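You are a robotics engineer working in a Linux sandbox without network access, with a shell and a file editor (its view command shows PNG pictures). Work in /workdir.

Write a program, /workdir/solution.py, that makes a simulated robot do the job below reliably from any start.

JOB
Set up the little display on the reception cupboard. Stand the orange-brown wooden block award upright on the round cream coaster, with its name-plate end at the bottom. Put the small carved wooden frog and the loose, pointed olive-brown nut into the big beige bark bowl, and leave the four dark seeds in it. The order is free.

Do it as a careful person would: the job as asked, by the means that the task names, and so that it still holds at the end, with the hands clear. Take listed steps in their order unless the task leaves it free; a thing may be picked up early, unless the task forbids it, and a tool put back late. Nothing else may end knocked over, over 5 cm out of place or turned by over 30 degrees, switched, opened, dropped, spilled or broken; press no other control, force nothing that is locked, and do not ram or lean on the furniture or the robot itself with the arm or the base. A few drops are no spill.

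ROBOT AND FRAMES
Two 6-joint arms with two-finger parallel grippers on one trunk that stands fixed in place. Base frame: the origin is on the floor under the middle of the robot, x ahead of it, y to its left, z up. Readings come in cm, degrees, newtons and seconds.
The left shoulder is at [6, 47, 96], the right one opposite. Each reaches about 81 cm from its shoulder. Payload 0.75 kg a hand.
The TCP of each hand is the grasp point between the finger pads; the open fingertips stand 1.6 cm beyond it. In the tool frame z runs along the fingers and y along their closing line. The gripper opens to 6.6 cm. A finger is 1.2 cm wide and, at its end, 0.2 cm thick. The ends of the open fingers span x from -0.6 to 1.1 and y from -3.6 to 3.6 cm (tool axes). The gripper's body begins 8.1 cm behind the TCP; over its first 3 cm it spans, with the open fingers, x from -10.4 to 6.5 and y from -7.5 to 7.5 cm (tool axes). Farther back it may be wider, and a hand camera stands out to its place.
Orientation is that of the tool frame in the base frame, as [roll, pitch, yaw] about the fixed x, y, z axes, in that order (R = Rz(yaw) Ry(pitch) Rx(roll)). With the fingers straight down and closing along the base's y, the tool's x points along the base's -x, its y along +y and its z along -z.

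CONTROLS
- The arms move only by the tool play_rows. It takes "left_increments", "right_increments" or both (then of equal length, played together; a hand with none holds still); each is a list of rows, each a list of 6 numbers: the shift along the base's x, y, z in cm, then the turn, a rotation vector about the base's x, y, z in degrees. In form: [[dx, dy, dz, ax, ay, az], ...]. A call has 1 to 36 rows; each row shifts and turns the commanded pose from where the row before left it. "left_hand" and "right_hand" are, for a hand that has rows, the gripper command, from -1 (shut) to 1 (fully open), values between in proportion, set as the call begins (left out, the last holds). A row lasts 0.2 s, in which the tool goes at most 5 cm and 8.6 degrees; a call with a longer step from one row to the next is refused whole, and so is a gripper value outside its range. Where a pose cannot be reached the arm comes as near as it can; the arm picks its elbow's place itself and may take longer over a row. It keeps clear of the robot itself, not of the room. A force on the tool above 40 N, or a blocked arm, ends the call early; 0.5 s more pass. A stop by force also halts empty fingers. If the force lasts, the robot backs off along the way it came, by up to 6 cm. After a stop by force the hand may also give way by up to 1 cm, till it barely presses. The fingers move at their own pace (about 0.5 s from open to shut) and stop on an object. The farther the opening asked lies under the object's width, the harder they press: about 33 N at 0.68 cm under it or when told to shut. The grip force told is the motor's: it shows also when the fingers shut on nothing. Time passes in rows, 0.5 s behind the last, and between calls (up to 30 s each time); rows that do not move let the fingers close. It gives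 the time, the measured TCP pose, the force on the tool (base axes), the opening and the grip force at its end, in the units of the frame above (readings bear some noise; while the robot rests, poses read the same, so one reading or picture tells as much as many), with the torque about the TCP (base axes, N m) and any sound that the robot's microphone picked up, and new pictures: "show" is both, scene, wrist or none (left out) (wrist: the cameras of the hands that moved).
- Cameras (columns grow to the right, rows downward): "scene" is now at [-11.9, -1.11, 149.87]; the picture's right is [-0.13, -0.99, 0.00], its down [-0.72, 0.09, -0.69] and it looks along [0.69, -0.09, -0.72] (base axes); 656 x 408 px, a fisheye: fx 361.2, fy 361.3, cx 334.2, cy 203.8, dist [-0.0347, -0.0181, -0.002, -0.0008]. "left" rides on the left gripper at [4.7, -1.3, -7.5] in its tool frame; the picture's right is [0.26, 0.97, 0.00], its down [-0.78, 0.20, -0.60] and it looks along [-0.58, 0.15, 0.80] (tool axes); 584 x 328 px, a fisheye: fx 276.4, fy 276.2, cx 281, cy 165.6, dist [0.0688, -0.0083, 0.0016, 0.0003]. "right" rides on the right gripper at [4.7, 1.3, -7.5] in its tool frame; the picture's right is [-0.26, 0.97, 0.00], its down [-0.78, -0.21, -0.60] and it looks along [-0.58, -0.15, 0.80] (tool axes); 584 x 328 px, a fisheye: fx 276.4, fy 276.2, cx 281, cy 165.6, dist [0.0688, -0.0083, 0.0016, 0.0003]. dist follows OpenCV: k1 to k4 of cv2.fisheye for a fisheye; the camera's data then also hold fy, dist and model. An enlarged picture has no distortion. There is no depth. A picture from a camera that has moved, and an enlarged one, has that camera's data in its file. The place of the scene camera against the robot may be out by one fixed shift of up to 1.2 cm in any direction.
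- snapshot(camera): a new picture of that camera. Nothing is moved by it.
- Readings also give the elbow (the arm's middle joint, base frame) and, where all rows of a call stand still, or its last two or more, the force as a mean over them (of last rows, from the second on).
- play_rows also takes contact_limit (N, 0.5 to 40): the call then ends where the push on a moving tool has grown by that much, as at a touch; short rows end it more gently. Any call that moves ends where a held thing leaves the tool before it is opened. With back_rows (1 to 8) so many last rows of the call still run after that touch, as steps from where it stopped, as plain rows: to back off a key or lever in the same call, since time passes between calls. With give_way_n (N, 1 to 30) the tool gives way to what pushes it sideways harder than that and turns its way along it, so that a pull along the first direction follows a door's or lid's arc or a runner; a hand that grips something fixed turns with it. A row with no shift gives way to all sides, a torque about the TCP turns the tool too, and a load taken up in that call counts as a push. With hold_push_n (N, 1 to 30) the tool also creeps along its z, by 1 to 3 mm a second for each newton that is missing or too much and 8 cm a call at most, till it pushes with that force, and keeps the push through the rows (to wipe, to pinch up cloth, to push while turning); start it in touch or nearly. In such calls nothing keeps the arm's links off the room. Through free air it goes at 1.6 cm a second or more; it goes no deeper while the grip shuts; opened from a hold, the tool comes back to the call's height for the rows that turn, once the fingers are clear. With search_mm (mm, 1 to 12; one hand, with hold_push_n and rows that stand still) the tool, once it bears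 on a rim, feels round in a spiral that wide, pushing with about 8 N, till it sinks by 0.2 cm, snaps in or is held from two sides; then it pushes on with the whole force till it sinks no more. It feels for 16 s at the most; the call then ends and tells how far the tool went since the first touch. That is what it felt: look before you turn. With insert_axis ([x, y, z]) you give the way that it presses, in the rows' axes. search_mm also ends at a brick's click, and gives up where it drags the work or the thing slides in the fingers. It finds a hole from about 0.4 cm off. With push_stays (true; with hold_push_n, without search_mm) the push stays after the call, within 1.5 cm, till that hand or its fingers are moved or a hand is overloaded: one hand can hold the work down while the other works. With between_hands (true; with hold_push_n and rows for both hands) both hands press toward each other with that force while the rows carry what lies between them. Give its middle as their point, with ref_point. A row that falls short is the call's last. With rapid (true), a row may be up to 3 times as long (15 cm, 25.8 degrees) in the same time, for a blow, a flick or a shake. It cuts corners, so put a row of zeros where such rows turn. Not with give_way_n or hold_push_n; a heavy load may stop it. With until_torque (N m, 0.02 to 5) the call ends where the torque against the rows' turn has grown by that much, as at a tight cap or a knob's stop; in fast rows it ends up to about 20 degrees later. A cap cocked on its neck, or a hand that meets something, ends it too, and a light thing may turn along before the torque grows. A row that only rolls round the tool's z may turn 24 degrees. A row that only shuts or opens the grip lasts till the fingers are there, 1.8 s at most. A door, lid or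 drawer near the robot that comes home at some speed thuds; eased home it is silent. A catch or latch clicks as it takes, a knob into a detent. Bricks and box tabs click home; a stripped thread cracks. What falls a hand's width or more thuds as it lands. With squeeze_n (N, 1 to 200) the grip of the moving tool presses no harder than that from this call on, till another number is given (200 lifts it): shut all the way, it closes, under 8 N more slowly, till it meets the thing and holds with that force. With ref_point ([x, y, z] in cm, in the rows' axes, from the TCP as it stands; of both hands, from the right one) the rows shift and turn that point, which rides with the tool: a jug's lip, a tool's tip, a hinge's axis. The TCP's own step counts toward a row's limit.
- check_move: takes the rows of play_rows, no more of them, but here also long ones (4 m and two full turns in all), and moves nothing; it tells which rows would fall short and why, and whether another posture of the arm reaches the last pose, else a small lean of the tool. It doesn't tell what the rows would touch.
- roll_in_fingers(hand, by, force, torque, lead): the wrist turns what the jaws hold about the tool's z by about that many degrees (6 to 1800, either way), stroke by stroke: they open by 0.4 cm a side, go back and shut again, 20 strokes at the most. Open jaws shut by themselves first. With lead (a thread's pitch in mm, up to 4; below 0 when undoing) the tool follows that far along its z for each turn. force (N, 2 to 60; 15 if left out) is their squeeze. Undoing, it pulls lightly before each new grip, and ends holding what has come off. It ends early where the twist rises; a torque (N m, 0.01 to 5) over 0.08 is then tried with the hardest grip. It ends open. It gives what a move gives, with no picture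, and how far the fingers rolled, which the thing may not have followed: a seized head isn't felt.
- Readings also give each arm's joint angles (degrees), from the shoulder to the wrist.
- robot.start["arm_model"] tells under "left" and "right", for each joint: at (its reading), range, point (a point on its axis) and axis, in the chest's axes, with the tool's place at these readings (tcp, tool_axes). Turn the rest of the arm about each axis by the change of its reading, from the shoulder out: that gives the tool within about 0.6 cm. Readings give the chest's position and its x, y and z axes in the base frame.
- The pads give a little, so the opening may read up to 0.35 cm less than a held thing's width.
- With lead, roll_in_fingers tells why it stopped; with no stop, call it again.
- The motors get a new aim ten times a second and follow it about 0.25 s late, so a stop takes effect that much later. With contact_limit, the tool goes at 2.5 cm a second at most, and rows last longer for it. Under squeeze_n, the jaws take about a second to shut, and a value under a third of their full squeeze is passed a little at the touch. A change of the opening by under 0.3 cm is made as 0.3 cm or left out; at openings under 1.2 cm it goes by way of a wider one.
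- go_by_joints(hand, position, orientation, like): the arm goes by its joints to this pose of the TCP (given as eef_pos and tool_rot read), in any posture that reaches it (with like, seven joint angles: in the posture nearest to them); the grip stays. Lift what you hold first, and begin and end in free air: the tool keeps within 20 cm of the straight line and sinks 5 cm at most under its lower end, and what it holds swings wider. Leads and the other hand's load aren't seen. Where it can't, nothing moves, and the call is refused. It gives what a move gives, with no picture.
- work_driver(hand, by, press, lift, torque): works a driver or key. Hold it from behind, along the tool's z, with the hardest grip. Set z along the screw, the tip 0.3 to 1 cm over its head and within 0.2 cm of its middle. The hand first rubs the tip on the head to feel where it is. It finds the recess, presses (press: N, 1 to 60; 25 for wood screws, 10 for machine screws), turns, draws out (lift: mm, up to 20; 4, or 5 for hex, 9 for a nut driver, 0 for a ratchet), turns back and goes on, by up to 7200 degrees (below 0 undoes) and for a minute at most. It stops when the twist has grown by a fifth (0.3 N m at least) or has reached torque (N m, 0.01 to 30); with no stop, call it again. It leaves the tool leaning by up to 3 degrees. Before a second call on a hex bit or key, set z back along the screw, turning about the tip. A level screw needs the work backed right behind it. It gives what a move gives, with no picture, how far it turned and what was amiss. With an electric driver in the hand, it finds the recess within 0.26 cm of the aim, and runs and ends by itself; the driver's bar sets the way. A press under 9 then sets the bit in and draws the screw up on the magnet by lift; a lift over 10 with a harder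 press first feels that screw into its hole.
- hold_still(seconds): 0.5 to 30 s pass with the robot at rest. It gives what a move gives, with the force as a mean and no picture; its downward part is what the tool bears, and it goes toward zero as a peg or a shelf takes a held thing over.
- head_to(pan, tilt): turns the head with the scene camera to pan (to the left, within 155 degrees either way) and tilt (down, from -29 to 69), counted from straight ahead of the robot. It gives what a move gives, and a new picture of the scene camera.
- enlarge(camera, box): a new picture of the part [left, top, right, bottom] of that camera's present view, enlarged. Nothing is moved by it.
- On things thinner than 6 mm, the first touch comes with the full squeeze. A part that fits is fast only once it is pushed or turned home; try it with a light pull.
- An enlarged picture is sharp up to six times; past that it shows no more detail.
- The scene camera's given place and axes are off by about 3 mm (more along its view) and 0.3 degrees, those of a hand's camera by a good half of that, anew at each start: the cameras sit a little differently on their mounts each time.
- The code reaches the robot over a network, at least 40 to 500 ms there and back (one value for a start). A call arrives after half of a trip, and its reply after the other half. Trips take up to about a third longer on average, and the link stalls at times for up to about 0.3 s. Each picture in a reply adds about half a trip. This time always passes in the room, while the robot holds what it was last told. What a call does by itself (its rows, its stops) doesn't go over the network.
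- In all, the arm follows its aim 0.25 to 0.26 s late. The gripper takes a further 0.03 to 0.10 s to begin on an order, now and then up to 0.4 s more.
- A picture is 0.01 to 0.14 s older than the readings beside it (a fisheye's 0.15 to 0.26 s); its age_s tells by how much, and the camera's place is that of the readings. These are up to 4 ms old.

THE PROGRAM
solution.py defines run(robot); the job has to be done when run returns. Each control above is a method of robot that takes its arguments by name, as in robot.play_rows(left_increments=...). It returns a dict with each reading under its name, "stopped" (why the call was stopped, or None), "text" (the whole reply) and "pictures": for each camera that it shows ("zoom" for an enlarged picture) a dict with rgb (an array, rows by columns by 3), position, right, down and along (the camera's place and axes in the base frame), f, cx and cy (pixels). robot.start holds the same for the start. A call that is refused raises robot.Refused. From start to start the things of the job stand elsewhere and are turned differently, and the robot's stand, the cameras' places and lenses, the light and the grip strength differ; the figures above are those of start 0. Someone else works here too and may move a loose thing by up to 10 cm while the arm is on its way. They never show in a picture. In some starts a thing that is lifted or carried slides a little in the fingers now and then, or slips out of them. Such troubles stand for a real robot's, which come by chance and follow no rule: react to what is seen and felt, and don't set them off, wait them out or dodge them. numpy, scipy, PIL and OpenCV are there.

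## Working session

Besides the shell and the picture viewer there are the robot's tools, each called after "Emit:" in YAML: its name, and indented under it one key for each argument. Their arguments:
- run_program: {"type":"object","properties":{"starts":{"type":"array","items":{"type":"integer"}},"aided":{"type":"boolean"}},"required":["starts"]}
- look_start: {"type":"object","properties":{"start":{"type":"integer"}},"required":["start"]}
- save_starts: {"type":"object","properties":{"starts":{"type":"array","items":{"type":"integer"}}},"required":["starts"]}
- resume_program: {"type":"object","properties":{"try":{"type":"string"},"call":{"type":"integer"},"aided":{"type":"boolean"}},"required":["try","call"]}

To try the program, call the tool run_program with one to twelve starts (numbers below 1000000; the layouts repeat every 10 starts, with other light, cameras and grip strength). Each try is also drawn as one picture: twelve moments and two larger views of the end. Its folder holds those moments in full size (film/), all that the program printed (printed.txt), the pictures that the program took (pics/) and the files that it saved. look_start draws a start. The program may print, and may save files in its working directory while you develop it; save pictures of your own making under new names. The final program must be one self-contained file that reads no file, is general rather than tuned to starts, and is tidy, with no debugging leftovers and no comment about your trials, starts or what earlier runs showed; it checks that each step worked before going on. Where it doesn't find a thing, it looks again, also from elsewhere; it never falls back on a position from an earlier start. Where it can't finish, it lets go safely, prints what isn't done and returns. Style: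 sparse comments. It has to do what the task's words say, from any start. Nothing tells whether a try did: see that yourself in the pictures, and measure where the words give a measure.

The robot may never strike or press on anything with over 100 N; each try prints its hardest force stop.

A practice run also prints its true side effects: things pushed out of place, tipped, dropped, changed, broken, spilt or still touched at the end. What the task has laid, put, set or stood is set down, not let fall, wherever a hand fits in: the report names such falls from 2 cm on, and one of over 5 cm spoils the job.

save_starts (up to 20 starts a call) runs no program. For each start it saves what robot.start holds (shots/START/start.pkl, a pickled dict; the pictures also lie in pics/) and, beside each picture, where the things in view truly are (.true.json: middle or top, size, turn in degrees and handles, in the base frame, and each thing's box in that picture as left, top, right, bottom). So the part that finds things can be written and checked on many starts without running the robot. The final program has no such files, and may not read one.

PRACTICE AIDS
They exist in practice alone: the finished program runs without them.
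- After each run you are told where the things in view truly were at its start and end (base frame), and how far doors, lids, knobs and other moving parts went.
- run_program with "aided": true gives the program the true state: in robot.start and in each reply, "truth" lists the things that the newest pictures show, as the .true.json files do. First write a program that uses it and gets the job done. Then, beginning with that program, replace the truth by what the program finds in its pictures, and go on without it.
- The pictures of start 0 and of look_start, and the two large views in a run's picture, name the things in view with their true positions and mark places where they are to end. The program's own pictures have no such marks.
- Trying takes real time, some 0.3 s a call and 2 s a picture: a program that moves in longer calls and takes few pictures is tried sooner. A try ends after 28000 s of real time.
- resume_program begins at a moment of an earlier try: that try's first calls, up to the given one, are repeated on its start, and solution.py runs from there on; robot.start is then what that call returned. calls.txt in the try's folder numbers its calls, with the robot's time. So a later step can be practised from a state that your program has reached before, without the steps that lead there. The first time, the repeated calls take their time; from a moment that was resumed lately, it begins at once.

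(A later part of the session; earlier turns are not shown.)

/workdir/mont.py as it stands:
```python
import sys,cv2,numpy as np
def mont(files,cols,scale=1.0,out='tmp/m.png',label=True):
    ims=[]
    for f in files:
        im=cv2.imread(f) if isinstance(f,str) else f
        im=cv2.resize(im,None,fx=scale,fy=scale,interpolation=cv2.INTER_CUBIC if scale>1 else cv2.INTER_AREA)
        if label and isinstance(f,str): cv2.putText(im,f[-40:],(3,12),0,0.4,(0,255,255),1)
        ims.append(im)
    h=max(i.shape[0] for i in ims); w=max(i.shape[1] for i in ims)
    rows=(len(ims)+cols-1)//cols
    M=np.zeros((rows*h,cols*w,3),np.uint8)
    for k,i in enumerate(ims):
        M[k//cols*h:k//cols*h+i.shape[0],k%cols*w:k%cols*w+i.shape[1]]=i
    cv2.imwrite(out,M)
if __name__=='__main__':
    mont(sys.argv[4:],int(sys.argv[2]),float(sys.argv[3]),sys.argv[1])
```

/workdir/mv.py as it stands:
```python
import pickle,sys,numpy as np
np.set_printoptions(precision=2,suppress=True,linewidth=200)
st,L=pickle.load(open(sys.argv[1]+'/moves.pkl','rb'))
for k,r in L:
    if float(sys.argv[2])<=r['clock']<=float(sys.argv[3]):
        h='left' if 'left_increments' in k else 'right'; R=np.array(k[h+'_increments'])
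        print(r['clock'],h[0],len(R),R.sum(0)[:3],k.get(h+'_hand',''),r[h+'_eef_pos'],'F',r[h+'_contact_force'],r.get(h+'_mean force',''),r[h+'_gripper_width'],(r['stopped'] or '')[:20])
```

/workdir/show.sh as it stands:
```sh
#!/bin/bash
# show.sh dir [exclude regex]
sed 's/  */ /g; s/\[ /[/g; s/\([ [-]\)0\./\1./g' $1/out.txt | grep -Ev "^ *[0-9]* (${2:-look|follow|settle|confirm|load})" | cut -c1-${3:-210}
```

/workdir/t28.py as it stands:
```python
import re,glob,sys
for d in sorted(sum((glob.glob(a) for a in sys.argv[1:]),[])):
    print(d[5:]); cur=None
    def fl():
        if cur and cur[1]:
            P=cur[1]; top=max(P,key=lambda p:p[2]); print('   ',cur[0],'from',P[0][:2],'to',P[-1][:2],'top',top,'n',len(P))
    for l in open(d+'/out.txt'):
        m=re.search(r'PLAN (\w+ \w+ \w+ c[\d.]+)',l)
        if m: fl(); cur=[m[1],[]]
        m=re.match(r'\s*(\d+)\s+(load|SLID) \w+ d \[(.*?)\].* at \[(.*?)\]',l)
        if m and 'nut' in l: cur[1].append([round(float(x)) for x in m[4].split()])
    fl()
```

Emit:
run_program:
  starts: [88,89,90,92,94,100,102,97]

```text
start 88: the program ran to its end; ended at 389 s after 227 calls; force stops 0; side effects: none; picture: runs/025_start88/film.png
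truly, at the start (base frame, cm): gum block award middle [47.9, 5.1, 76.2], turned 55.0 degrees; coaster middle [45.5, 19.9, 70.2], turned -93.0 degrees; wooden frog middle [47.9, -38.5, 72.5], turned -135.0 degrees; paperbark bowl middle [57.2, -20.9, 73.9], turned -135.0 degrees; bunya nut middle [58.0, 9.9, 71.2], turned -70.0 degrees; black bean seed middle [54.0, -24.1, 72.5], turned -135.0 degrees; black bean seed middle [54.0, -17.7, 72.5], turned 75.0 degrees; black bean seed middle [60.4, -24.1, 72.5], turned -65.0 degrees; black bean seed middle [60.4, -17.7, 72.5], turned 5.0 degrees; screen standby key middle [70.1, -48.0, 81.8], slid to -0.0 (shut 0.0, open 0.3)
truly, at the end (base frame, cm): gum block award middle [45.8, 19.7, 76.7], turned 55.0 degrees; coaster middle [45.7, 19.7, 70.2], turned -93.0 degrees; wooden frog middle [50.8, -20.6, 73.7], turned -87.0 degrees; paperbark bowl middle [57.2, -20.9, 73.9], turned -135.0 degrees; bunya nut middle [56.8, -14.0, 72.4], turned 178.0 degrees
truly, parts that move: screen standby key slides from 0 (shut) to 3 (open) mm: -0 at the start, -0 to -0 on the way, -0 at the end; map cupboard door turns from 0 (shut) to 100 (open) degrees: 0 at the start, 0 to 0 on the way, 0 at the end; leaflet cupboard door turns from 0 (shut) to 100 (open) degrees: 0 at the start, 0 to 0 on the way, 0 at the end; screen next key slides from 0 (shut) to 3 (open) mm: -0 at the start, -0 to -0 on the way, -0 at the end

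start 89: the program ran to its end; ended at 323 s after 178 calls; force stops 0; side effects: none; picture: runs/025_start89/film.png
truly, at the start (base frame, cm): gum block award middle [48.7, 8.0, 76.2], turned -7.0 degrees; coaster middle [44.8, 28.9, 70.2], turned 13.0 degrees; wooden frog middle [51.5, -34.9, 72.5], turned -135.0 degrees; paperbark bowl middle [60.7, -17.3, 73.9], turned -135.0 degrees; bunya nut middle [60.8, 11.8, 71.2], turned 27.0 degrees; black bean seed middle [57.5, -14.1, 72.5], turned 75.0 degrees; black bean seed middle [57.5, -20.5, 72.5], turned -135.0 degrees
truly, at the end (base frame, cm): gum block award middle [44.5, 28.9, 76.7], turned -7.0 degrees; coaster middle [44.8, 28.9, 70.2], turned 13.0 degrees; wooden frog middle [60.8, -23.8, 73.7], turned 142.0 degrees; paperbark bowl middle [60.7, -17.3, 73.9], turned -135.0 degrees; bunya nut middle [59.6, -10.0, 72.4], turned -14.0 degrees
truly, parts that move: map cupboard door turns from 0 (shut) to 100 (open) degrees: 0 at the start, 0 to 0 on the way, 0 at the end; leaflet cupboard door turns from 0 (shut) to 100 (open) degrees: 0 at the start, 0 to 0 on the way, 0 at the end; screen standby key slides from 0 (shut) to 3 (open) mm: -0 at the start, -0 to -0 on the way, -0 at the end; screen next key slides from 0 (shut) to 3 (open) mm: -0 at the start, -0 to -0 on the way, -0 at the end

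start 90: the program ran to its end; ended at 423 s after 212 calls; force stops 0; side effects: none; picture: runs/025_start90/film.png
truly, at the start (base frame, cm): gum block award middle [49.7, 2.5, 76.2], turned -140.0 degrees; coaster middle [49.2, 26.3, 70.2], turned -100.0 degrees; wooden frog middle [43.9, -26.0, 72.5], turned 128.0 degrees; paperbark bowl middle [57.2, -13.8, 73.9], turned -135.0 degrees; bunya nut middle [57.2, 19.0, 71.2], turned -95.0 degrees; black bean seed middle [54.0, -10.6, 72.5], turned 75.0 degrees; black bean seed middle [54.0, -17.0, 72.5], turned -135.0 degrees; black bean seed middle [60.4, -10.6, 72.5], turned 5.0 degrees; black bean seed middle [60.4, -17.0, 72.5], turned -65.0 degrees
truly, at the end (base frame, cm): gum block award middle [48.8, 26.1, 76.7], turned -143.0 degrees; coaster middle [49.2, 26.3, 70.2], turned -100.0 degrees; wooden frog middle [57.1, -20.3, 73.7], turned 141.0 degrees; paperbark bowl middle [57.2, -13.8, 73.9], turned -135.0 degrees; bunya nut middle [56.5, -6.4, 72.4], turned -63.0 degrees
truly, parts that move: map cupboard door turns from 0 (shut) to 100 (open) degrees: 0 at the start, 0 to 0 on the way, 0 at the end; leaflet cupboard door turns from 0 (shut) to 100 (open) degrees: 0 at the start, 0 to 0 on the way, 0 at the end; screen standby key slides from 0 (shut) to 3 (open) mm: -0 at the start, -0 to -0 on the way, -0 at the end; screen next key slides from 0 (shut) to 3 (open) mm: -0 at the start, -0 to -0 on the way, -0 at the end

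start 92: the program ran to its end; ended at 422 s after 209 calls; force stops 0; side effects: none; picture: runs/025_start92/film.png
truly, at the start (base frame, cm): gum block award middle [42.9, 4.0, 76.2], turned 2.0 degrees; coaster middle [44.1, 26.7, 70.2], turned -21.0 degrees; wooden frog middle [44.4, -34.9, 72.5], turned -135.0 degrees; paperbark bowl middle [53.6, -17.3, 73.9], turned -135.0 degrees; bunya nut middle [55.7, 22.4, 71.2], turned 50.0 degrees; black bean seed middle [50.5, -14.1, 72.5], turned 75.0 degrees; black bean seed middle [50.4, -20.5, 72.5], turned -135.0 degrees; black bean seed middle [56.8, -14.2, 72.5], turned 5.0 degrees; black bean seed middle [56.8, -20.5, 72.5], turned -65.0 degrees
truly, at the end (base frame, cm): gum block award middle [44.3, 26.7, 76.7], turned 2.0 degrees; coaster middle [44.2, 26.7, 70.2], turned -21.0 degrees; wooden frog middle [47.4, -17.3, 73.7], turned 176.0 degrees; paperbark bowl middle [53.6, -17.4, 73.9], turned -135.0 degrees; bunya nut middle [54.9, -24.5, 72.4], turned -8.0 degrees
truly, parts that move: map cupboard door turns from 0 (shut) to 100 (open) degrees: 0 at the start, 0 to 0 on the way, 0 at the end; leaflet cupboard door turns from 0 (shut) to 100 (open) degrees: 0 at the start, 0 to 0 on the way, 0 at the end; screen standby key slides from 0 (shut) to 3 (open) mm: -0 at the start, -0 to -0 on the way, -0 at the end; screen next key slides from 0 (shut) to 3 (open) mm: -0 at the start, -0 to -0 on the way, -0 at the end

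start 94: the program ran to its end; ended at 300 s after 175 calls; force stops 0; side effects: none; picture: runs/025_start94/film.png
truly, at the start (base frame, cm): gum block award middle [43.1, -0.8, 76.2], turned 93.0 degrees; coaster middle [43.2, 23.1, 70.2], turned -65.0 degrees; wooden frog middle [44.4, -34.9, 72.5], turned -135.0 degrees; paperbark bowl middle [53.6, -17.3, 73.9], turned -135.0 degrees; bunya nut middle [49.9, 14.2, 71.2], turned -57.0 degrees; black bean seed middle [50.5, -20.5, 72.5], turned -135.0 degrees; black bean seed middle [50.5, -14.1, 72.5], turned 75.0 degrees; black bean seed middle [56.8, -20.5, 72.5], turned -65.0 degrees; black bean seed middle [56.8, -14.2, 72.5], turned 5.0 degrees; screen standby key middle [66.6, -44.4, 81.8], slid to -0.0 (shut 0.0, open 0.3)
truly, at the end (base frame, cm): gum block award middle [43.8, 23.4, 76.7], turned 93.0 degrees; coaster middle [43.2, 23.1, 70.2], turned -65.0 degrees; wooden frog middle [47.3, -17.2, 73.7], turned 177.0 degrees; paperbark bowl middle [53.6, -17.3, 73.9], turned -135.0 degrees; bunya nut middle [55.0, -23.5, 72.4], turned -175.0 degrees
truly, parts that move: screen standby key slides from 0 (shut) to 3 (open) mm: -0 at the start, -0 to -0 on the way, -0 at the end; map cupboard door turns from 0 (shut) to 100 (open) degrees: 0 at the start, 0 to 0 on the way, 0 at the end; leaflet cupboard door turns from 0 (shut) to 100 (open) degrees: 0 at the start, 0 to 0 on the way, 0 at the end; screen next key slides from 0 (shut) to 3 (open) mm: -0 at the start, -0 to -0 on the way, -0 at the end

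start 100: the program ran to its end; ended at 346 s after 201 calls; force stops 0; side effects: none; picture: runs/025_start100/film.png
truly, at the start (base frame, cm): gum block award middle [49.7, 2.5, 76.2], turned -140.0 degrees; coaster middle [49.2, 26.3, 70.2], turned -100.0 degrees; wooden frog middle [43.9, -26.0, 72.5], turned 128.0 degrees; paperbark bowl middle [57.2, -13.8, 73.9], turned -135.0 degrees; bunya nut middle [57.2, 19.0, 71.2], turned -95.0 degrees; black bean seed middle [54.0, -17.0, 72.5], turned -135.0 degrees; black bean seed middle [54.0, -10.6, 72.5], turned 75.0 degrees; black bean seed middle [60.4, -17.0, 72.5], turned -65.0 degrees; black bean seed middle [60.4, -10.6, 72.5], turned 5.0 degrees
truly, at the end (base frame, cm): gum block award middle [49.5, 26.2, 76.7], turned -142.0 degrees; coaster middle [49.2, 26.3, 70.2], turned -100.0 degrees; wooden frog middle [57.2, -20.4, 73.7], turned 141.0 degrees; paperbark bowl middle [57.2, -13.8, 73.9], turned -135.0 degrees; bunya nut middle [56.7, -6.6, 72.4], turned 136.0 degrees
truly, parts that move: map cupboard door turns from 0 (shut) to 100 (open) degrees: 0 at the start, 0 to 0 on the way, 0 at the end; leaflet cupboard door turns from 0 (shut) to 100 (open) degrees: 0 at the start, 0 to 0 on the way, 0 at the end; screen standby key slides from 0 (shut) to 3 (open) mm: -0 at the start, -0 to -0 on the way, -0 at the end; screen next key slides from 0 (shut) to 3 (open) mm: -0 at the start, -0 to -0 on the way, -0 at the end

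start 102: the program ran to its end; ended at 413 s after 194 calls; force stops 0; side effects: none; picture: runs/025_start102/film.png
truly, at the start (base frame, cm): gum block award middle [42.9, 4.0, 76.2], turned 2.0 degrees; coaster middle [44.1, 26.7, 70.2], turned -21.0 degrees; wooden frog middle [44.4, -34.9, 72.5], turned -135.0 degrees; paperbark bowl middle [53.6, -17.3, 73.9], turned -135.0 degrees; bunya nut middle [55.7, 22.4, 71.2], turned 50.0 degrees; black bean seed middle [50.4, -20.5, 72.5], turned -135.0 degrees; black bean seed middle [50.5, -14.1, 72.5], turned 75.0 degrees; black bean seed middle [56.8, -20.5, 72.5], turned -65.0 degrees; black bean seed middle [56.8, -14.2, 72.5], turned 5.0 degrees
truly, at the end (base frame, cm): gum block award middle [44.0, 26.6, 76.7], turned 2.0 degrees; coaster middle [44.2, 26.7, 70.2], turned -21.0 degrees; wooden frog middle [47.6, -17.4, 73.7], turned 176.0 degrees; paperbark bowl middle [53.4, -17.3, 73.9], turned -136.0 degrees; bunya nut middle [52.6, -24.8, 72.4], turned 0.0 degrees
truly, parts that move: map cupboard door turns from 0 (shut) to 100 (open) degrees: 0 at the start, 0 to 0 on the way, 0 at the end; leaflet cupboard door turns from 0 (shut) to 100 (open) degrees: 0 at the start, 0 to 0 on the way, 0 at the end; screen standby key slides from 0 (shut) to 3 (open) mm: -0 at the start, -0 to -0 on the way, -0 at the end; screen next key slides from 0 (shut) to 3 (open) mm: -0 at the start, -0 to -0 on the way, -0 at the end

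start 97: the program ran to its end; ended at 448 s after 203 calls; force stops 0; side effects: none; picture: runs/025_start97/film.png
truly, at the start (base frame, cm): gum block award middle [44.2, 6.2, 76.2], turned 65.0 degrees; coaster middle [39.5, 13.9, 70.2], turned -52.0 degrees; wooden frog middle [41.6, -33.3, 72.5], turned 36.0 degrees; paperbark bowl middle [53.6, -17.3, 73.9], turned -135.0 degrees; bunya nut middle [55.6, 6.9, 71.2], turned 11.0 degrees; black bean seed middle [50.4, -20.5, 72.5], turned -135.0 degrees; black bean seed middle [50.5, -14.1, 72.5], turned 75.0 degrees; black bean seed middle [56.8, -20.5, 72.5], turned -65.0 degrees; black bean seed middle [56.8, -14.2, 72.5], turned 5.0 degrees; screen standby key middle [66.6, -44.4, 81.8], slid to -0.0 (shut 0.0, open 0.3); document folder middle [56.4, -50.6, 70.6], turned -87.0 degrees
truly, at the end (base frame, cm): gum block award middle [39.4, 14.3, 76.7], turned 65.0 degrees; coaster middle [39.6, 13.9, 70.2], turned -52.0 degrees; wooden frog middle [47.2, -17.6, 73.7], turned -179.0 degrees; paperbark bowl middle [53.4, -17.3, 73.9], turned -136.0 degrees; bunya nut middle [55.1, -24.3, 72.4], turned -1.0 degrees
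truly, parts that move: screen standby key slides from 0 (shut) to 3 (open) mm: -0 at the start, -0 to -0 on the way, -0 at the end; leaflet cupboard door turns from 0 (shut) to 100 (open) degrees: 0 at the start, 0 to 0 on the way, 0 at the end; screen next key slides from 0 (shut) to 3 (open) mm: -0 at the start, -0 to -0 on the way, -0 at the end
```

```bash
cd /workdir; for s in 88 89 90 92 94 100 102 97; do echo == $s; ./show.sh runs/025_start$s 'look|follow|settle|confirm|load|shut|lower|SURVEY' 130; done; python3 t28.py 'runs/025_*' | grep -v bowl
```

```text
== 88
 5 PLAN left award coaster c0.7 g0.6 lean8 tilt-6 o6.6 [45.2 19.8 76.8]
 22 SLID award d [-.2 .1 1.3] [. . -.] w 4.07 at [47.5 8.6 77.2] sc0.63
 32 SLID award d [.9 .2 4.5] [. 7.8 -.3] w 4.0 at [46.4 7.5 74.4] sc0.56
 32 RESEAT done [47.6 8.8 81.1] -> [47.2 9.1 81. ] load [.9 .2 6.7] held [46.4 7.5 74.4] None None
 40 SLID award d [-.1 .1 1. ] [-. . .] w 3.98 at [46. 6.8 76.8] sc0.00
 40 RESEAT done [47.2 9.1 81. ] -> [47.3 9. 79.9] load [2.1 .1 3.4] held [46. 6.8 76.8] None None
 50 RESEAT done [47.3 9. 79.9] -> [47.2 9. 80.6] load [2.2 . 2.7] held [45.9 6.8 78.2] None None
 75 PLAN left award coaster c0.1 g0.0 lean0 tilt0 o6.6 [45.2 19.8 76.8]
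 89 SLID award d [. -.1 2.1] [.6 .2 -.2] w 3.96 at [46.3 21.1 76.6] sc0.73
 97 RESEAT done [46.2 21.2 81. ] -> [46. 21.3 80.5] load [.1 -.1 2.1] held [46. 21.1 78.4] None None
116 PLAN left nut right c1.9 g1.1 lean-32 tilt-0 o5.7 [44.1 -4.8 71.2]
149 PLAN right nut bowl c0.9 g0.4 lean16 tilt-0 o5.7 [56. -13.9 72.4]
187 PLAN right frog bowl c1.5 g0.0 lean-8 tilt-0 o5.1 [50.5 -20.8 73.7]
227 END clock 388 cpu 67
== 89
 5 PLAN left award coaster c0.0 g0.0 lean-8 tilt-0 o6.6 [44. 29.3 76.8]
 48 PLAN left nut right c2.4 g0.9 lean-32 tilt-0 o5.7 [46.6 2.6 71.2]
 60 the fingers closed to .0 cm, not on the nut
 65 PLAN left nut right c3.5 g1.9 lean-40 tilt0 o5.7 [46.6 2.6 71.2]
 99 PLAN right nut bowl c1.4 g0.7 lean-32 tilt0 o5.4 [58.9 -9.1 72.4]
135 WEAK nut [59.2 -9.2 72.4] y-115 s0.38 ('nut', .38) moved [.3 -.1 -. ]
138 PLAN right frog bowl c1.8 g0.0 lean0 tilt0 o5.1 [53.4 -16.5 73.7]
178 END clock 322 cpu 60
== 90
 5 PLAN left nut left c2.6 g0.4 lean24 tilt0 o5.4 [57.6 14.1 71.2]
 41 PLAN left award coaster c2.1 g2.1 lean-8 tilt-12 o6.6 [48.6 26. 76.8]
 85 PLAN left nut right c2.1 g0.0 lean0 tilt0 o5.4 [43.5 5.1 71.2]
129 PLAN right nut bowl c1.5 g0.9 lean-32 tilt0 o5.4 [56.2 -7.2 72.4]
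169 PLAN right frog bowl c2.1 g0.8 lean-16 tilt6 o5.1 [56.2 -20.7 73.7]
212 END clock 422 cpu 84
== 92
 5 PLAN left nut left c4.1 g2.3 lean24 tilt-5 o6.0 [50.8 16.4 71.2]
 43 PLAN left award coaster c0.0 g0.0 lean-8 tilt-0 o6.6 [43.2 26.7 76.7]
 88 PLAN left nut right c1.3 g0.9 lean-32 tilt0 o5.4 [40.5 -4.8 71.2]
125 PLAN right nut bowl c0.2 g0.0 lean0 tilt0 o5.4 [45.8 -17.3 72.4]
165 WEAK nut [53.8 -24.7 72.4] y-94 s0.74 ('nut', .27) moved [. . .]
168 PLAN right frog bowl c1.5 g0.0 lean0 tilt0 o5.1 [46.3 -17.3 73.7]
209 END clock 421 cpu 98
== 94
 5 PLAN left award coaster c0.4 g0.2 lean-16 tilt0 o6.6 [43.4 24.2 76.7]
 48 PLAN left nut right c1.7 g0.7 lean-24 tilt0 o5.7 [41.3 .2 71.2]
 93 PLAN right nut bowl c0.5 g0.1 lean8 tilt0 o5.4 [46.9 -16.2 72.4]
136 PLAN right frog bowl c1.5 g0.0 lean0 tilt0 o5.1 [47.4 -16.2 73.7]
175 END clock 300 cpu 63
== 100
 5 PLAN left nut left c2.8 g0.8 lean-32 tilt0 o5.4 [57.9 11.9 71.2]
 36 PLAN left award coaster c2.1 g2.0 lean-8 tilt-12 o6.6 [48.9 25.1 76.8]
 79 PLAN left nut right c2.5 g1.3 lean-32 tilt0 o5.4 [43.9 2.7 71.2]
119 PLAN right nut bowl c1.5 g0.9 lean-32 tilt0 o5.4 [56. -7.1 72.4]
157 PLAN right frog bowl c2.3 g0.9 lean-16 tilt6 o5.1 [57. -21. 73.7]
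201 END clock 346 cpu 80
== 102
 5 PLAN left nut left c4.6 g3.0 lean-40 tilt0 o5.7 [52.4 13.9 71.2]
 39 PLAN left award coaster c0.1 g0.1 lean-8 tilt0 o6.6 [44.6 26.6 76.8]
 79 PLAN left nut right c1.4 g0.7 lean-32 tilt0 o5.4 [41.2 .1 71.2]
112 PLAN right nut bowl c0.6 g0.2 lean-16 tilt-0 o5.4 [53.2 -10.3 72.4]
155 PLAN right frog bowl c1.2 g0.0 lean0 tilt0 o5.1 [47.6 -17.2 73.7]
194 END clock 412 cpu 100
== 97
 5 PLAN left award coaster c0.2 g0.0 lean8 tilt-0 o6.6 [39.5 13.5 76.8]
 45 PLAN left nut right c3.6 g3.0 lean-32 tilt-0 o6.3 [41.1 -4.7 71.2]
 55 the fingers closed to .0 cm, not on the nut
 60 PLAN left nut right c7.7 g7.2 lean-40 tilt5 o6.6 [41.1 -4.7 71.2]
 71 the fingers closed to .0 cm, not on the nut
 76 PLAN left nut right c9.4 g8.7 lean-40 tilt5 o6.6 [41.1 -4.7 71.2]
115 PLAN right nut bowl c0.2 g0.0 lean0 tilt0 o5.4 [46.7 -16.4 72.4]
157 PLAN right frog bowl c1.7 g0.0 lean8 tilt0 o5.1 [47.2 -17.4 73.7]
203 END clock 447 cpu 103
025_start100
    left nut left c2.8 from [57, 18] to [58, 12] top [57, 18, 74] n 3
    left nut right c2.5 from [58, 12] to [43, 5] top [58, 12, 74] n 7
025_start102
    left nut left c4.6 from [57, 22] to [54, 17] top [57, 22, 74] n 3
    left nut right c1.4 from [55, 16] to [41, 0] top [55, 16, 74] n 5
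025_start88
    left nut right c1.9 from [58, 10] to [44, -2] top [58, 10, 74] n 5
025_start89
    left nut right c3.5 from [62, 10] to [47, 2] top [58, 6, 74] n 5
025_start90
    left nut left c2.6 from [57, 18] to [53, 39] top [57, 18, 74] n 5
    left nut right c2.1 from [53, 38] to [43, 8] top [53, 32, 87] n 9
025_start92
    left nut left c4.1 from [55, 22] to [54, 12] top [55, 22, 73] n 4
    left nut right c1.3 from [54, 11] to [40, -5] top [54, 11, 74] n 5
025_start94
    left nut right c1.7 from [51, 15] to [42, -3] top [51, 15, 74] n 8
025_start97
    left nut right c9.4 from [60, 1] to [41, -4] top [52, -1, 86] n 7
```

```bash
cd /workdir && sed 's/  */ /g' runs/025_start97/out.txt | awk '$1>=45 && $1<=95' | cut -c1-190; echo; sed 's/  */ /g' runs/025_start89/out.txt | awk '$1>=48 && $1<=80' | cut -c1-190; ls runs/025_start97 | sed -n 20,50p | tr '\n' ' '; ls runs/025_start89 | sed -n 20,40p | tr '\n' ' '
```

```text
 45 SURVEY t=84 seeds 4 [('b', 0.87), ('a', 0.77), ('c', 0.4), ('f', 0.57), ('n', 0.86), ('n', 0.56)]
 45 PLAN left nut right c3.6 g3.0 lean-32 tilt-0 o6.3 [41.1 -4.7 71.2]
 47 follow l 3.5 err [-0.3 0.5 -1.4] [ 1.3 1.2 -0.5] dq [ 0.2 1.2 0.4 -0.4 0.1 1. ]
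 48 look l sc0.72 n1 d [ 0.1 -0.3 0.2] [ 0.2 -0.5 -0.6] cal [ 0.2 0.2 -0. -1.4 0.5 0.1 0.4 -0.2 -0.1]
 48 confirm nut [55.3 6.7 71.2] y99 s0.81 ('nut', 0.81) moved [-0.3 0.2 -0. ]
 50 look l sc0.66 n1 d [-0.1 -0.1 0. ] [-0.1 0.2 0.2] cal [ 0.1 0.1 -0.1 -1.3 0.6 -0. 0.4 -0.2 -0.1]
 50 confirm nut [55.4 6.8 71.2] y100 s0.82 ('nut', 0.82) moved [ 0. 0. -0.]
 55 shut 0.0 hand moved [ 0. -0. 0.]
 55 the fingers closed to 0.0 cm, not on the nut
 58 follow l 3.5 err [ 0.8 -0.5 1.8] [ 0.4 -1.2 -0.3] dq [-1.6 1.1 -4.2 0.3 1.9 -1.3]
 60 SURVEY t=120 nut [58.7 3.6 71.2] y-106 s0.84 seeds 4 [('b', 0.87), ('a', 0.77), ('c', 0.4), ('f', 0.53)]
 60 PLAN left nut right c7.7 g7.2 lean-40 tilt5 o6.6 [41.1 -4.7 71.2]
 62 follow l 3.5 err [-0.6 0.5 -1.1] [0.6 0.2 0.3] dq [-0.2 0. 2.2 1.8 -1.5 -2.1]
 63 look l sc0.65 n1 d [0.1 0.1 0.2] [ 0. -0.3 -0.2] cal [ 0.1 0.1 -0.1 -1.3 0.6 0.1 0.4 -0.2 -0.1]
 63 confirm nut [58.5 3.6 71.2] y76 s0.76 ('nut', 0.76) moved [-0.1 -0. -0. ]
 65 look l sc0.59 n1 d [ 0.1 -0. -0. ] [-0.1 0.1 0.4] cal [ 0.1 0. -0.2 -1.4 0.8 -0. 0.5 -0.3 -0.1]
 65 confirm nut [58.5 3.6 71.2] y74 s0.74 ('nut', 0.74) moved [-0. 0. 0.]
 71 shut 0.0 hand moved [ 0.1 0.1 -0. ]
 71 the fingers closed to 0.0 cm, not on the nut
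 74 follow l 3.5 err [ 0.5 -0.5 2.4] [-0.1 -1.9 0.4] dq [-1.3 0.2 -4.8 -0.1 2.6 -1.7]
 76 SURVEY t=163 nut [59.6 1.8 71.2] y96 s0.79 seeds 4 [('b', 0.87), ('a', 0.77), ('c', 0.42), ('f', 0.58)]
 76 PLAN left nut right c9.4 g8.7 lean-40 tilt5 o6.6 [41.1 -4.7 71.2]
 78 follow l 3.5 err [-0.4 0.4 -1.7] [ 1.1 1.2 -0.1] dq [ 0.1 1.3 0.6 -0.1 -0.2 0.3]
 79 look l sc0.71 n1 d [-0.1 0. 0. ] [ 0.1 -0.1 -0.2] cal [ 0.1 0. -0.2 -1.3 0.8 0. 0.5 -0.3 -0.1]
 79 confirm nut [59.6 1.8 71.2] y97 s0.79 ('nut', 0.79) moved [ 0.1 -0. -0. ]
 81 look l sc0.73 n1 d [-0.3 0.3 -0.2] [0.3 0.3 0.2] cal [ 0.1 0.1 -0.2 -1.4 0.7 0.1 0.4 -0.2 -0. ]
 81 confirm nut [59.6 1.7 71.2] y94 s0.80 ('nut', 0.8) moved [ 0. -0. -0.]
 85 shut 2.89 hand moved [0. 0. 0.]
 88 load nut d [-0. 0.2 -0. ] [-9.3 -0.3 11.8] w 2.89 at [59.5 1.4 73.6] sc0.88
 90 load nut d [-0. 0. 0.] [ 0. -0. 0.] w 2.89 at [56.4 0. 80.7] sc0.88
 92 load nut d [ 0. -0. -0.1] [ 0.8 -0.5 1.9] w 2.89 at [52.2 -1. 86.4] sc0.86
 94 load nut d [-0.1 -0. 0. ] [ 1.2 -0.2 0.6] w 2.89 at [46.7 -2.8 85.4] sc0.70

 48 SURVEY t=74 seeds 4 [('b', 0.8), ('a', 0.7), ('c', 0.58), ('f', 0.62), ('n', 0.76)]
 48 PLAN left nut right c2.4 g0.9 lean-32 tilt-0 o5.7 [46.6 2.6 71.2]
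 50 follow l 3.5 err [-0.6 0.4 -1.7] [ 0.9 1.6 -0.1] dq [ 0.1 1.4 0.6 -0.2 -0.1 0.3]
 51 look l sc0.74 n1 d [0. 0.3 0. ] [ 0.2 0.1 -0.2] cal [ 1. -0.1 0.2 -4.4 -1.2 0.4 -0.3 0.9 -0. ]
 51 confirm nut [59.4 13. 71.2] y-52 s0.76 ('nut', 0.76) moved [-0.4 0.3 -0. ]
 53 look l sc0.64 n1 d [-0.1 -0.1 -0. ] [-0. -0.1 0.2] cal [ 0.9 -0.1 0.3 -4.3 -1.3 0.3 -0.4 0.9 -0. ]
 53 confirm nut [59.4 13. 71.2] y-54 s0.78 ('nut', 0.78) moved [ 0. -0. -0.]
 60 shut 0.0 hand moved [ 0. -0. 0.]
 60 the fingers closed to 0.0 cm, not on the nut
 63 follow l 3.5 err [ 0.6 -0.4 2.3] [ 1.2 -2.1 -0.6] dq [-2.3 0.2 -4.5 1.3 2.3 -1.5]
 65 SURVEY t=106 nut [61.3 10.5 71.2] y123 s0.73 seeds 4 [('b', 0.8), ('a', 0.71), ('c', 0.54), ('f', 0.65)]
 65 PLAN left nut right c3.5 g1.9 lean-40 tilt0 o5.7 [46.6 2.6 71.2]
 67 follow l 3.5 err [-0.3 0.1 -1.9] [ 0.9 1.8 -0.2] dq [-0. 2.2 -0.7 0.4 0.6 -0.3]
 68 look l sc0.76 n1 d [ 0.2 -0.3 0. ] [-0.2 0.2 -0. ] cal [ 0.8 -0.1 0.2 -4.3 -1.1 0.2 -0.2 0.9 -0.1]
 68 confirm nut [61.1 10.9 71.2] y132 s0.76 ('nut', 0.76) moved [-0.3 0.4 -0. ]
 70 look l sc0.58 n1 d [0. 0.1 0. ] [ 0. -0.2 -0.1] cal [ 0.8 -0.1 0.2 -4.3 -1.1 0.1 -0.2 0.9 -0.1]
 70 confirm nut [61.5 10.6 71.2] y136 s0.79 ('nut', 0.79) moved [ 0.4 -0.3 -0. ]
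 75 shut 2.65 hand moved [-0. -0. -0.1]
 77 load nut d [-0. -0. 0.3] [3.5 2.3 6.6] w 2.62 at [61.6 10.4 73. ] sc0.81
 80 load nut d [-0.1 -0. 0.1] [1.2 1.4 3.7] w 2.62 at [57.7 6. 73.5] sc0.79
v042_look.jpg v045_head0.jpg v045_head1.jpg v048_look.jpg v050_look.jpg v060_head0.jpg v060_head1.jpg v063_look.jpg v065_look.jpg v076_head0.jpg v076_head1.jpg v079_look.jpg v081_look.jpg v088_load.jpg v090_load.jpg v092_load.jpg v094_load.jpg v096_load.jpg v098_load.jpg v099_load.jpg v099_look.jpg v112_look.jpg v115_head0.jpg v115_head1.jpg v118_look.jpg v120_look.jpg v122_look.jpg v129_load.jpg v132_load.jpg v134_load.jpg v136_load.jpg v031_load.jpg v034_load.jpg v034_look.jpg v045_look.jpg v048_head0.jpg v048_head1.jpg v051_look.jpg v053_look.jpg v065_head0.jpg v065_head1.jpg v068_look.jpg v070_look.jpg v077_load.jpg v080_load.jpg v082_load.jpg v084_load.jpg v085_load.jpg v085_look.jpg v096_look.jpg v099_head0.jpg v099_head1.jpg 
```

```bash
cd /workdir && sed 's/  */ /g' runs/025_start88/out.txt | awk '$1>=10 && $1<=100' | grep -v follow | cut -c1-170; ls runs/025_start88 | sed -n 8,34p | tr '\n' ' '
```

```text
 10 look l sc0.78 n1 d [ 0. -0.2 -0.2] [ 0. -0. 0.5] cal [-0. -0.1 0. -1.3 -1.4 -1.4 -0.4 0.2 -0. ]
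 10 confirm award [47.9 4.9 76.3] y55 s0.68 ('award', 0.68) moved [ 0.2 -0.1 0. ]
 12 look l sc0.88 n1 d [-0.2 0.1 -0.2] [ 0.3 -0.3 0. ] cal [-0.2 0. 0.1 -0.9 -1.7 -1.7 -0.5 0.2 -0.1]
 12 confirm award [47.9 4.9 76.3] y56 s0.86 ('award', 0.86) moved [-0. -0. 0.]
 17 shut 4.09 hand moved [ 0.1 -0.1 0. ]
 20 load award d [0.2 0.1 0.2] [-0.3 0.8 0.8] w 4.07 at [47.6 4.9 78.1] sc0.71
 22 SLID award d [-0.2 0.1 1.3] [ 0. 0. -0.] w 4.07 at [47.5 8.6 77.2] sc0.63
 24 lower [ 0. 0.1 -0.2] calls 2 base z 70.66
 29 shut 4.16 hand moved [-0. 0. -0.]
 32 SLID award d [0.9 0.2 4.5] [ 0. 7.8 -0.3] w 4.0 at [46.4 7.5 74.4] sc0.56
 32 RESEAT done [47.6 8.8 81.1] -> [47.2 9.1 81. ] load [0.9 0.2 6.7] held [46.4 7.5 74.4] None None
 34 lower [ 0.1 -0.1 -0. ] calls 2 base z 67.82
 38 shut 3.98 hand moved [ 0. -0. 0.]
 40 SLID award d [-0.1 0.1 1. ] [-0. 0. 0.] w 3.98 at [46. 6.8 76.8] sc0.00
 40 RESEAT done [47.2 9.1 81. ] -> [47.3 9. 79.9] load [2.1 0.1 3.4] held [46. 6.8 76.8] None None
 44 lower [-0. 0. -1.5] calls 4 base z 69.06
 47 shut 3.98 hand moved [ 0. -0. 0.1]
 50 load award d [-0. -0. -0.] [-0. -0. -0.] w 3.98 at [45.9 6.8 78.2] sc0.00
 50 RESEAT done [47.3 9. 79.9] -> [47.2 9. 80.6] load [2.2 0. 2.7] held [45.9 6.8 78.2] None None
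 52 load award d [0. 0. 0.] [ 0. 0. -0.] w 3.98 at [46. 10.1 78.5] sc0.00
 54 load award d [ 0. 0. -0.] [-0. 0. 0.] w 3.98 at [45.7 13.3 78.4] sc0.00
 56 load award d [-0. -0. 0.] [-0. -0. 0.] w 3.98 at [45.7 16.5 78.4] sc0.00
 58 load award d [-0. -0. 0.] [-0. 0. -0.] w 3.98 at [45.1 19.8 78.4] sc0.00
 61 load award d [0. 0. 0.] [ 0. -0. -0.] w 3.98 at [45.1 19.8 78.4] sc0.00
 61 look l sc0.91 n1 d [-0.1 -0.1 0. ] [ 0. 0.2 -0.1] cal [-0.2 -0. 0.1 -0.9 -1.6 -1.7 -0.5 0.1 -0.1]
 67 lower [ 0.2 -0.1 -0.8] calls 4 base z 70.57
 72 look l sc0.65 n1 d [-0.2 0.1 0.1] [-0.1 0. 0.4] cal [-0.1 -0.1 0.2 -0.9 -1.7 -1.8 -0.7 0.1 -0. ]
 72 confirm award [46.2 21.2 76.8] y55 s0.77 ('award', 0.77) moved [ 1. 1.4 -0. ]
 75 SURVEY t=116 seeds 4 [('b', 0.83), ('a', 0.82), ('c', 0.67), ('f', 0.77), ('n', 0.83)]
 75 PLAN left award coaster c0.1 g0.0 lean0 tilt0 o6.6 [45.2 19.8 76.8]
 78 look l sc0.83 n1 d [-0.2 0.1 -0. ] [-0.1 -0.2 -0.2] cal [ 0. -0.2 0.3 -0.9 -2. -1.7 -1. 0.1 -0.1]
 78 confirm award [46.2 21.2 76.8] y56 s0.80 ('award', 0.8) moved [ 0.1 0.1 -0. ]
 80 look l sc0.83 n1 d [-0. 0. -0.] [-0.2 -0.6 -0.2] cal [ 0.1 -0.2 0.4 -0.8 -2.4 -1.6 -1.2 0.1 -0.1]
 80 confirm award [46.2 21.2 76.8] y56 s0.81 ('award', 0.81) moved [0. 0. 0.]
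 86 shut 3.96 hand moved [-0. 0. -0.]
 89 SLID award d [ 0. -0.1 2.1] [ 0.6 0.2 -0.2] w 3.96 at [46.3 21.1 76.6] sc0.73
 91 lower [ 0.1 -0. -0. ] calls 2 base z 70.37
 94 shut 3.96 hand moved [ 0. -0. -0.]
 97 load award d [ 0. -0.1 -0.2] [ 0.1 0. -0.4] w 3.96 at [46. 21.1 78.4] sc0.81
 97 RESEAT done [46.2 21.2 81. ] -> [46. 21.3 80.5] load [ 0.1 -0.1 2.1] held [46. 21.1 78.4] None None
 99 load award d [ 0. -0.1 0. ] [ 0.2 -0.1 -0.3] w 3.96 at [45.4 19.8 78.5] sc0.88
solution.py v005_head0.jpg v005_head1.jpg v008_look.jpg v010_look.jpg v012_look.jpg v020_load.jpg v022_load.jpg v032_load.jpg v040_load.jpg v050_load.jpg v052_load.jpg v054_load.jpg v056_load.jpg v058_load.jpg v061_load.jpg v061_look.jpg v072_look.jpg v075_head0.jpg v075_head1.jpg v078_look.jpg v080_look.jpg v089_load.jpg v097_load.jpg v099_load.jpg v102_load.jpg v102_look.jpg 
```

```bash
cd /workdir/runs/025_start88 && python3 ../../mont.py /workdir/tmp/m.png 3 0.85 v020_load.jpg v022_load.jpg v032_load.jpg v040_load.jpg v050_load.jpg v061_load.jpg; cd ..; python3 ../mont.py /workdir/tmp/m2.png 2 1.0 025_start97/v050_look.jpg 025_start97/v065_look.jpg 025_start97/v081_look.jpg 025_start89/v053_look.jpg; cd ..; python3 mv.py runs/025_start88 28 70
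```

```text
28.5 l 5 [ 0.94  0.47 -1.05]  [48.32, 6.37, 84.4] F [-15.5, 12.6, 1.7]  6.6 
30.9 l 9 [-0.28 -0.96 -5.07]  [48.15, 5.73, 79.28] F [-19.0, 16.9, 3.6]  6.6 
32.2 l 3 [ 0.2  -0.14  0.06]  [48.3, 5.61, 79.28] F [-20.7, 19.8, 4.2]  6.6 
33.5 l 3 [ 0.   -0.2  -0.72]  [48.45, 5.4, 78.71] F [-10.3, 10.8, 4.1]  6.6 
35.3 l 2 [0. 0. 0.] -1.0 [48.51, 5.28, 78.72] F [-6.9, 6.4, 3.7] [-5.15, 5.37, 4.81] 4.09 
37.2 l 6 [ 0.03 -0.03  4.2 ]  [48.16, 5.68, 79.56] F [22.5, -19.7, -10.7]  4.07 
38.7 l 4 [-0.11  0.08  1.17]  [48.1, 5.73, 80.73] F [23.1, -21.5, -11.4]  4.07 
41.0 l 6 [ 0.21  3.89 -0.02]  [47.98, 9.32, 81.14] F [24.7, -22.1, -7.8]  4.07 
43.3 l 6 [-0.52  0.42 -3.05]  [48.06, 9.43, 80.93] F [4.5, -3.9, 2.2]  4.07 
44.2 l 1 [0.   0.   0.39]  [48.02, 9.46, 80.9] F [-0.9, 0.4, -0.8]  4.07 
45.5 l 2 [0. 0. 0.] 0.5757575757575759 [47.99, 9.43, 80.88] F [11.7, -9.7, 2.7] [8.48, -7.31, 1.15] 5.17 
47.3 l 6 [ 0.4  -0.31 -1.95]  [48.26, 9.24, 79.5] F [-14.9, 11.3, 3.8]  5.17 
49.4 l 7 [-0.14  0.1  -0.92]  [48.33, 9.17, 78.82] F [-5.2, 3.3, 3.6]  5.17 
50.9 l 4 [-0.46  0.02 -0.24]  [48.04, 9.39, 78.49] F [-3.9, 4.1, 2.9]  5.17 
52.2 l 2 [0. 0. 0.] -1.0 [48.01, 9.44, 78.48] F [-10.1, 9.3, 4.9] [-9.16, 8.85, 4.42] 4.16 
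54.1 l 6 [ 0.24 -0.21  4.23]  [47.57, 9.71, 79.4] F [9.9, -8.1, -11.8]  4.09 
56.1 l 4 [ 0.14 -0.11  1.35]  [47.67, 9.59, 81.08] F [2.3, -1.7, -4.0]  4.0 
58.4 l 6 [-0.73  0.57 -3.39]  [47.75, 9.53, 81.06] F [12.0, -8.4, 11.3]  4.0 
59.2 l 1 [0.   0.   0.58]  [47.74, 9.53, 81.06] F [7.1, -5.7, 6.7]  4.0 
61.4 l 2 [0. 0. 0.] 0.5757575757575759 [47.73, 9.53, 81.05] F [-7.6, 6.8, -0.5] [-7.83, 5.76, -0.63] 5.22 
63.2 l 6 [ 0.52 -0.09 -2.14]  [48.0, 9.38, 79.15] F [-4.4, 2.7, 5.4]  5.22 
64.9 l 5 [-0.39 -0.09 -0.54]  [47.69, 9.5, 78.36] F [-19.4, 15.6, 1.9]  5.22 
66.2 l 2 [0. 0. 0.] -1.0 [47.71, 9.48, 78.37] F [-20.7, 17.7, 2.7] [-19.89, 17.47, 3.21] 3.98 
68.1 l 6 [ 0.49 -0.37  4.44]  [47.75, 9.46, 79.98] F [19.1, -16.3, -11.0]  3.98 
```

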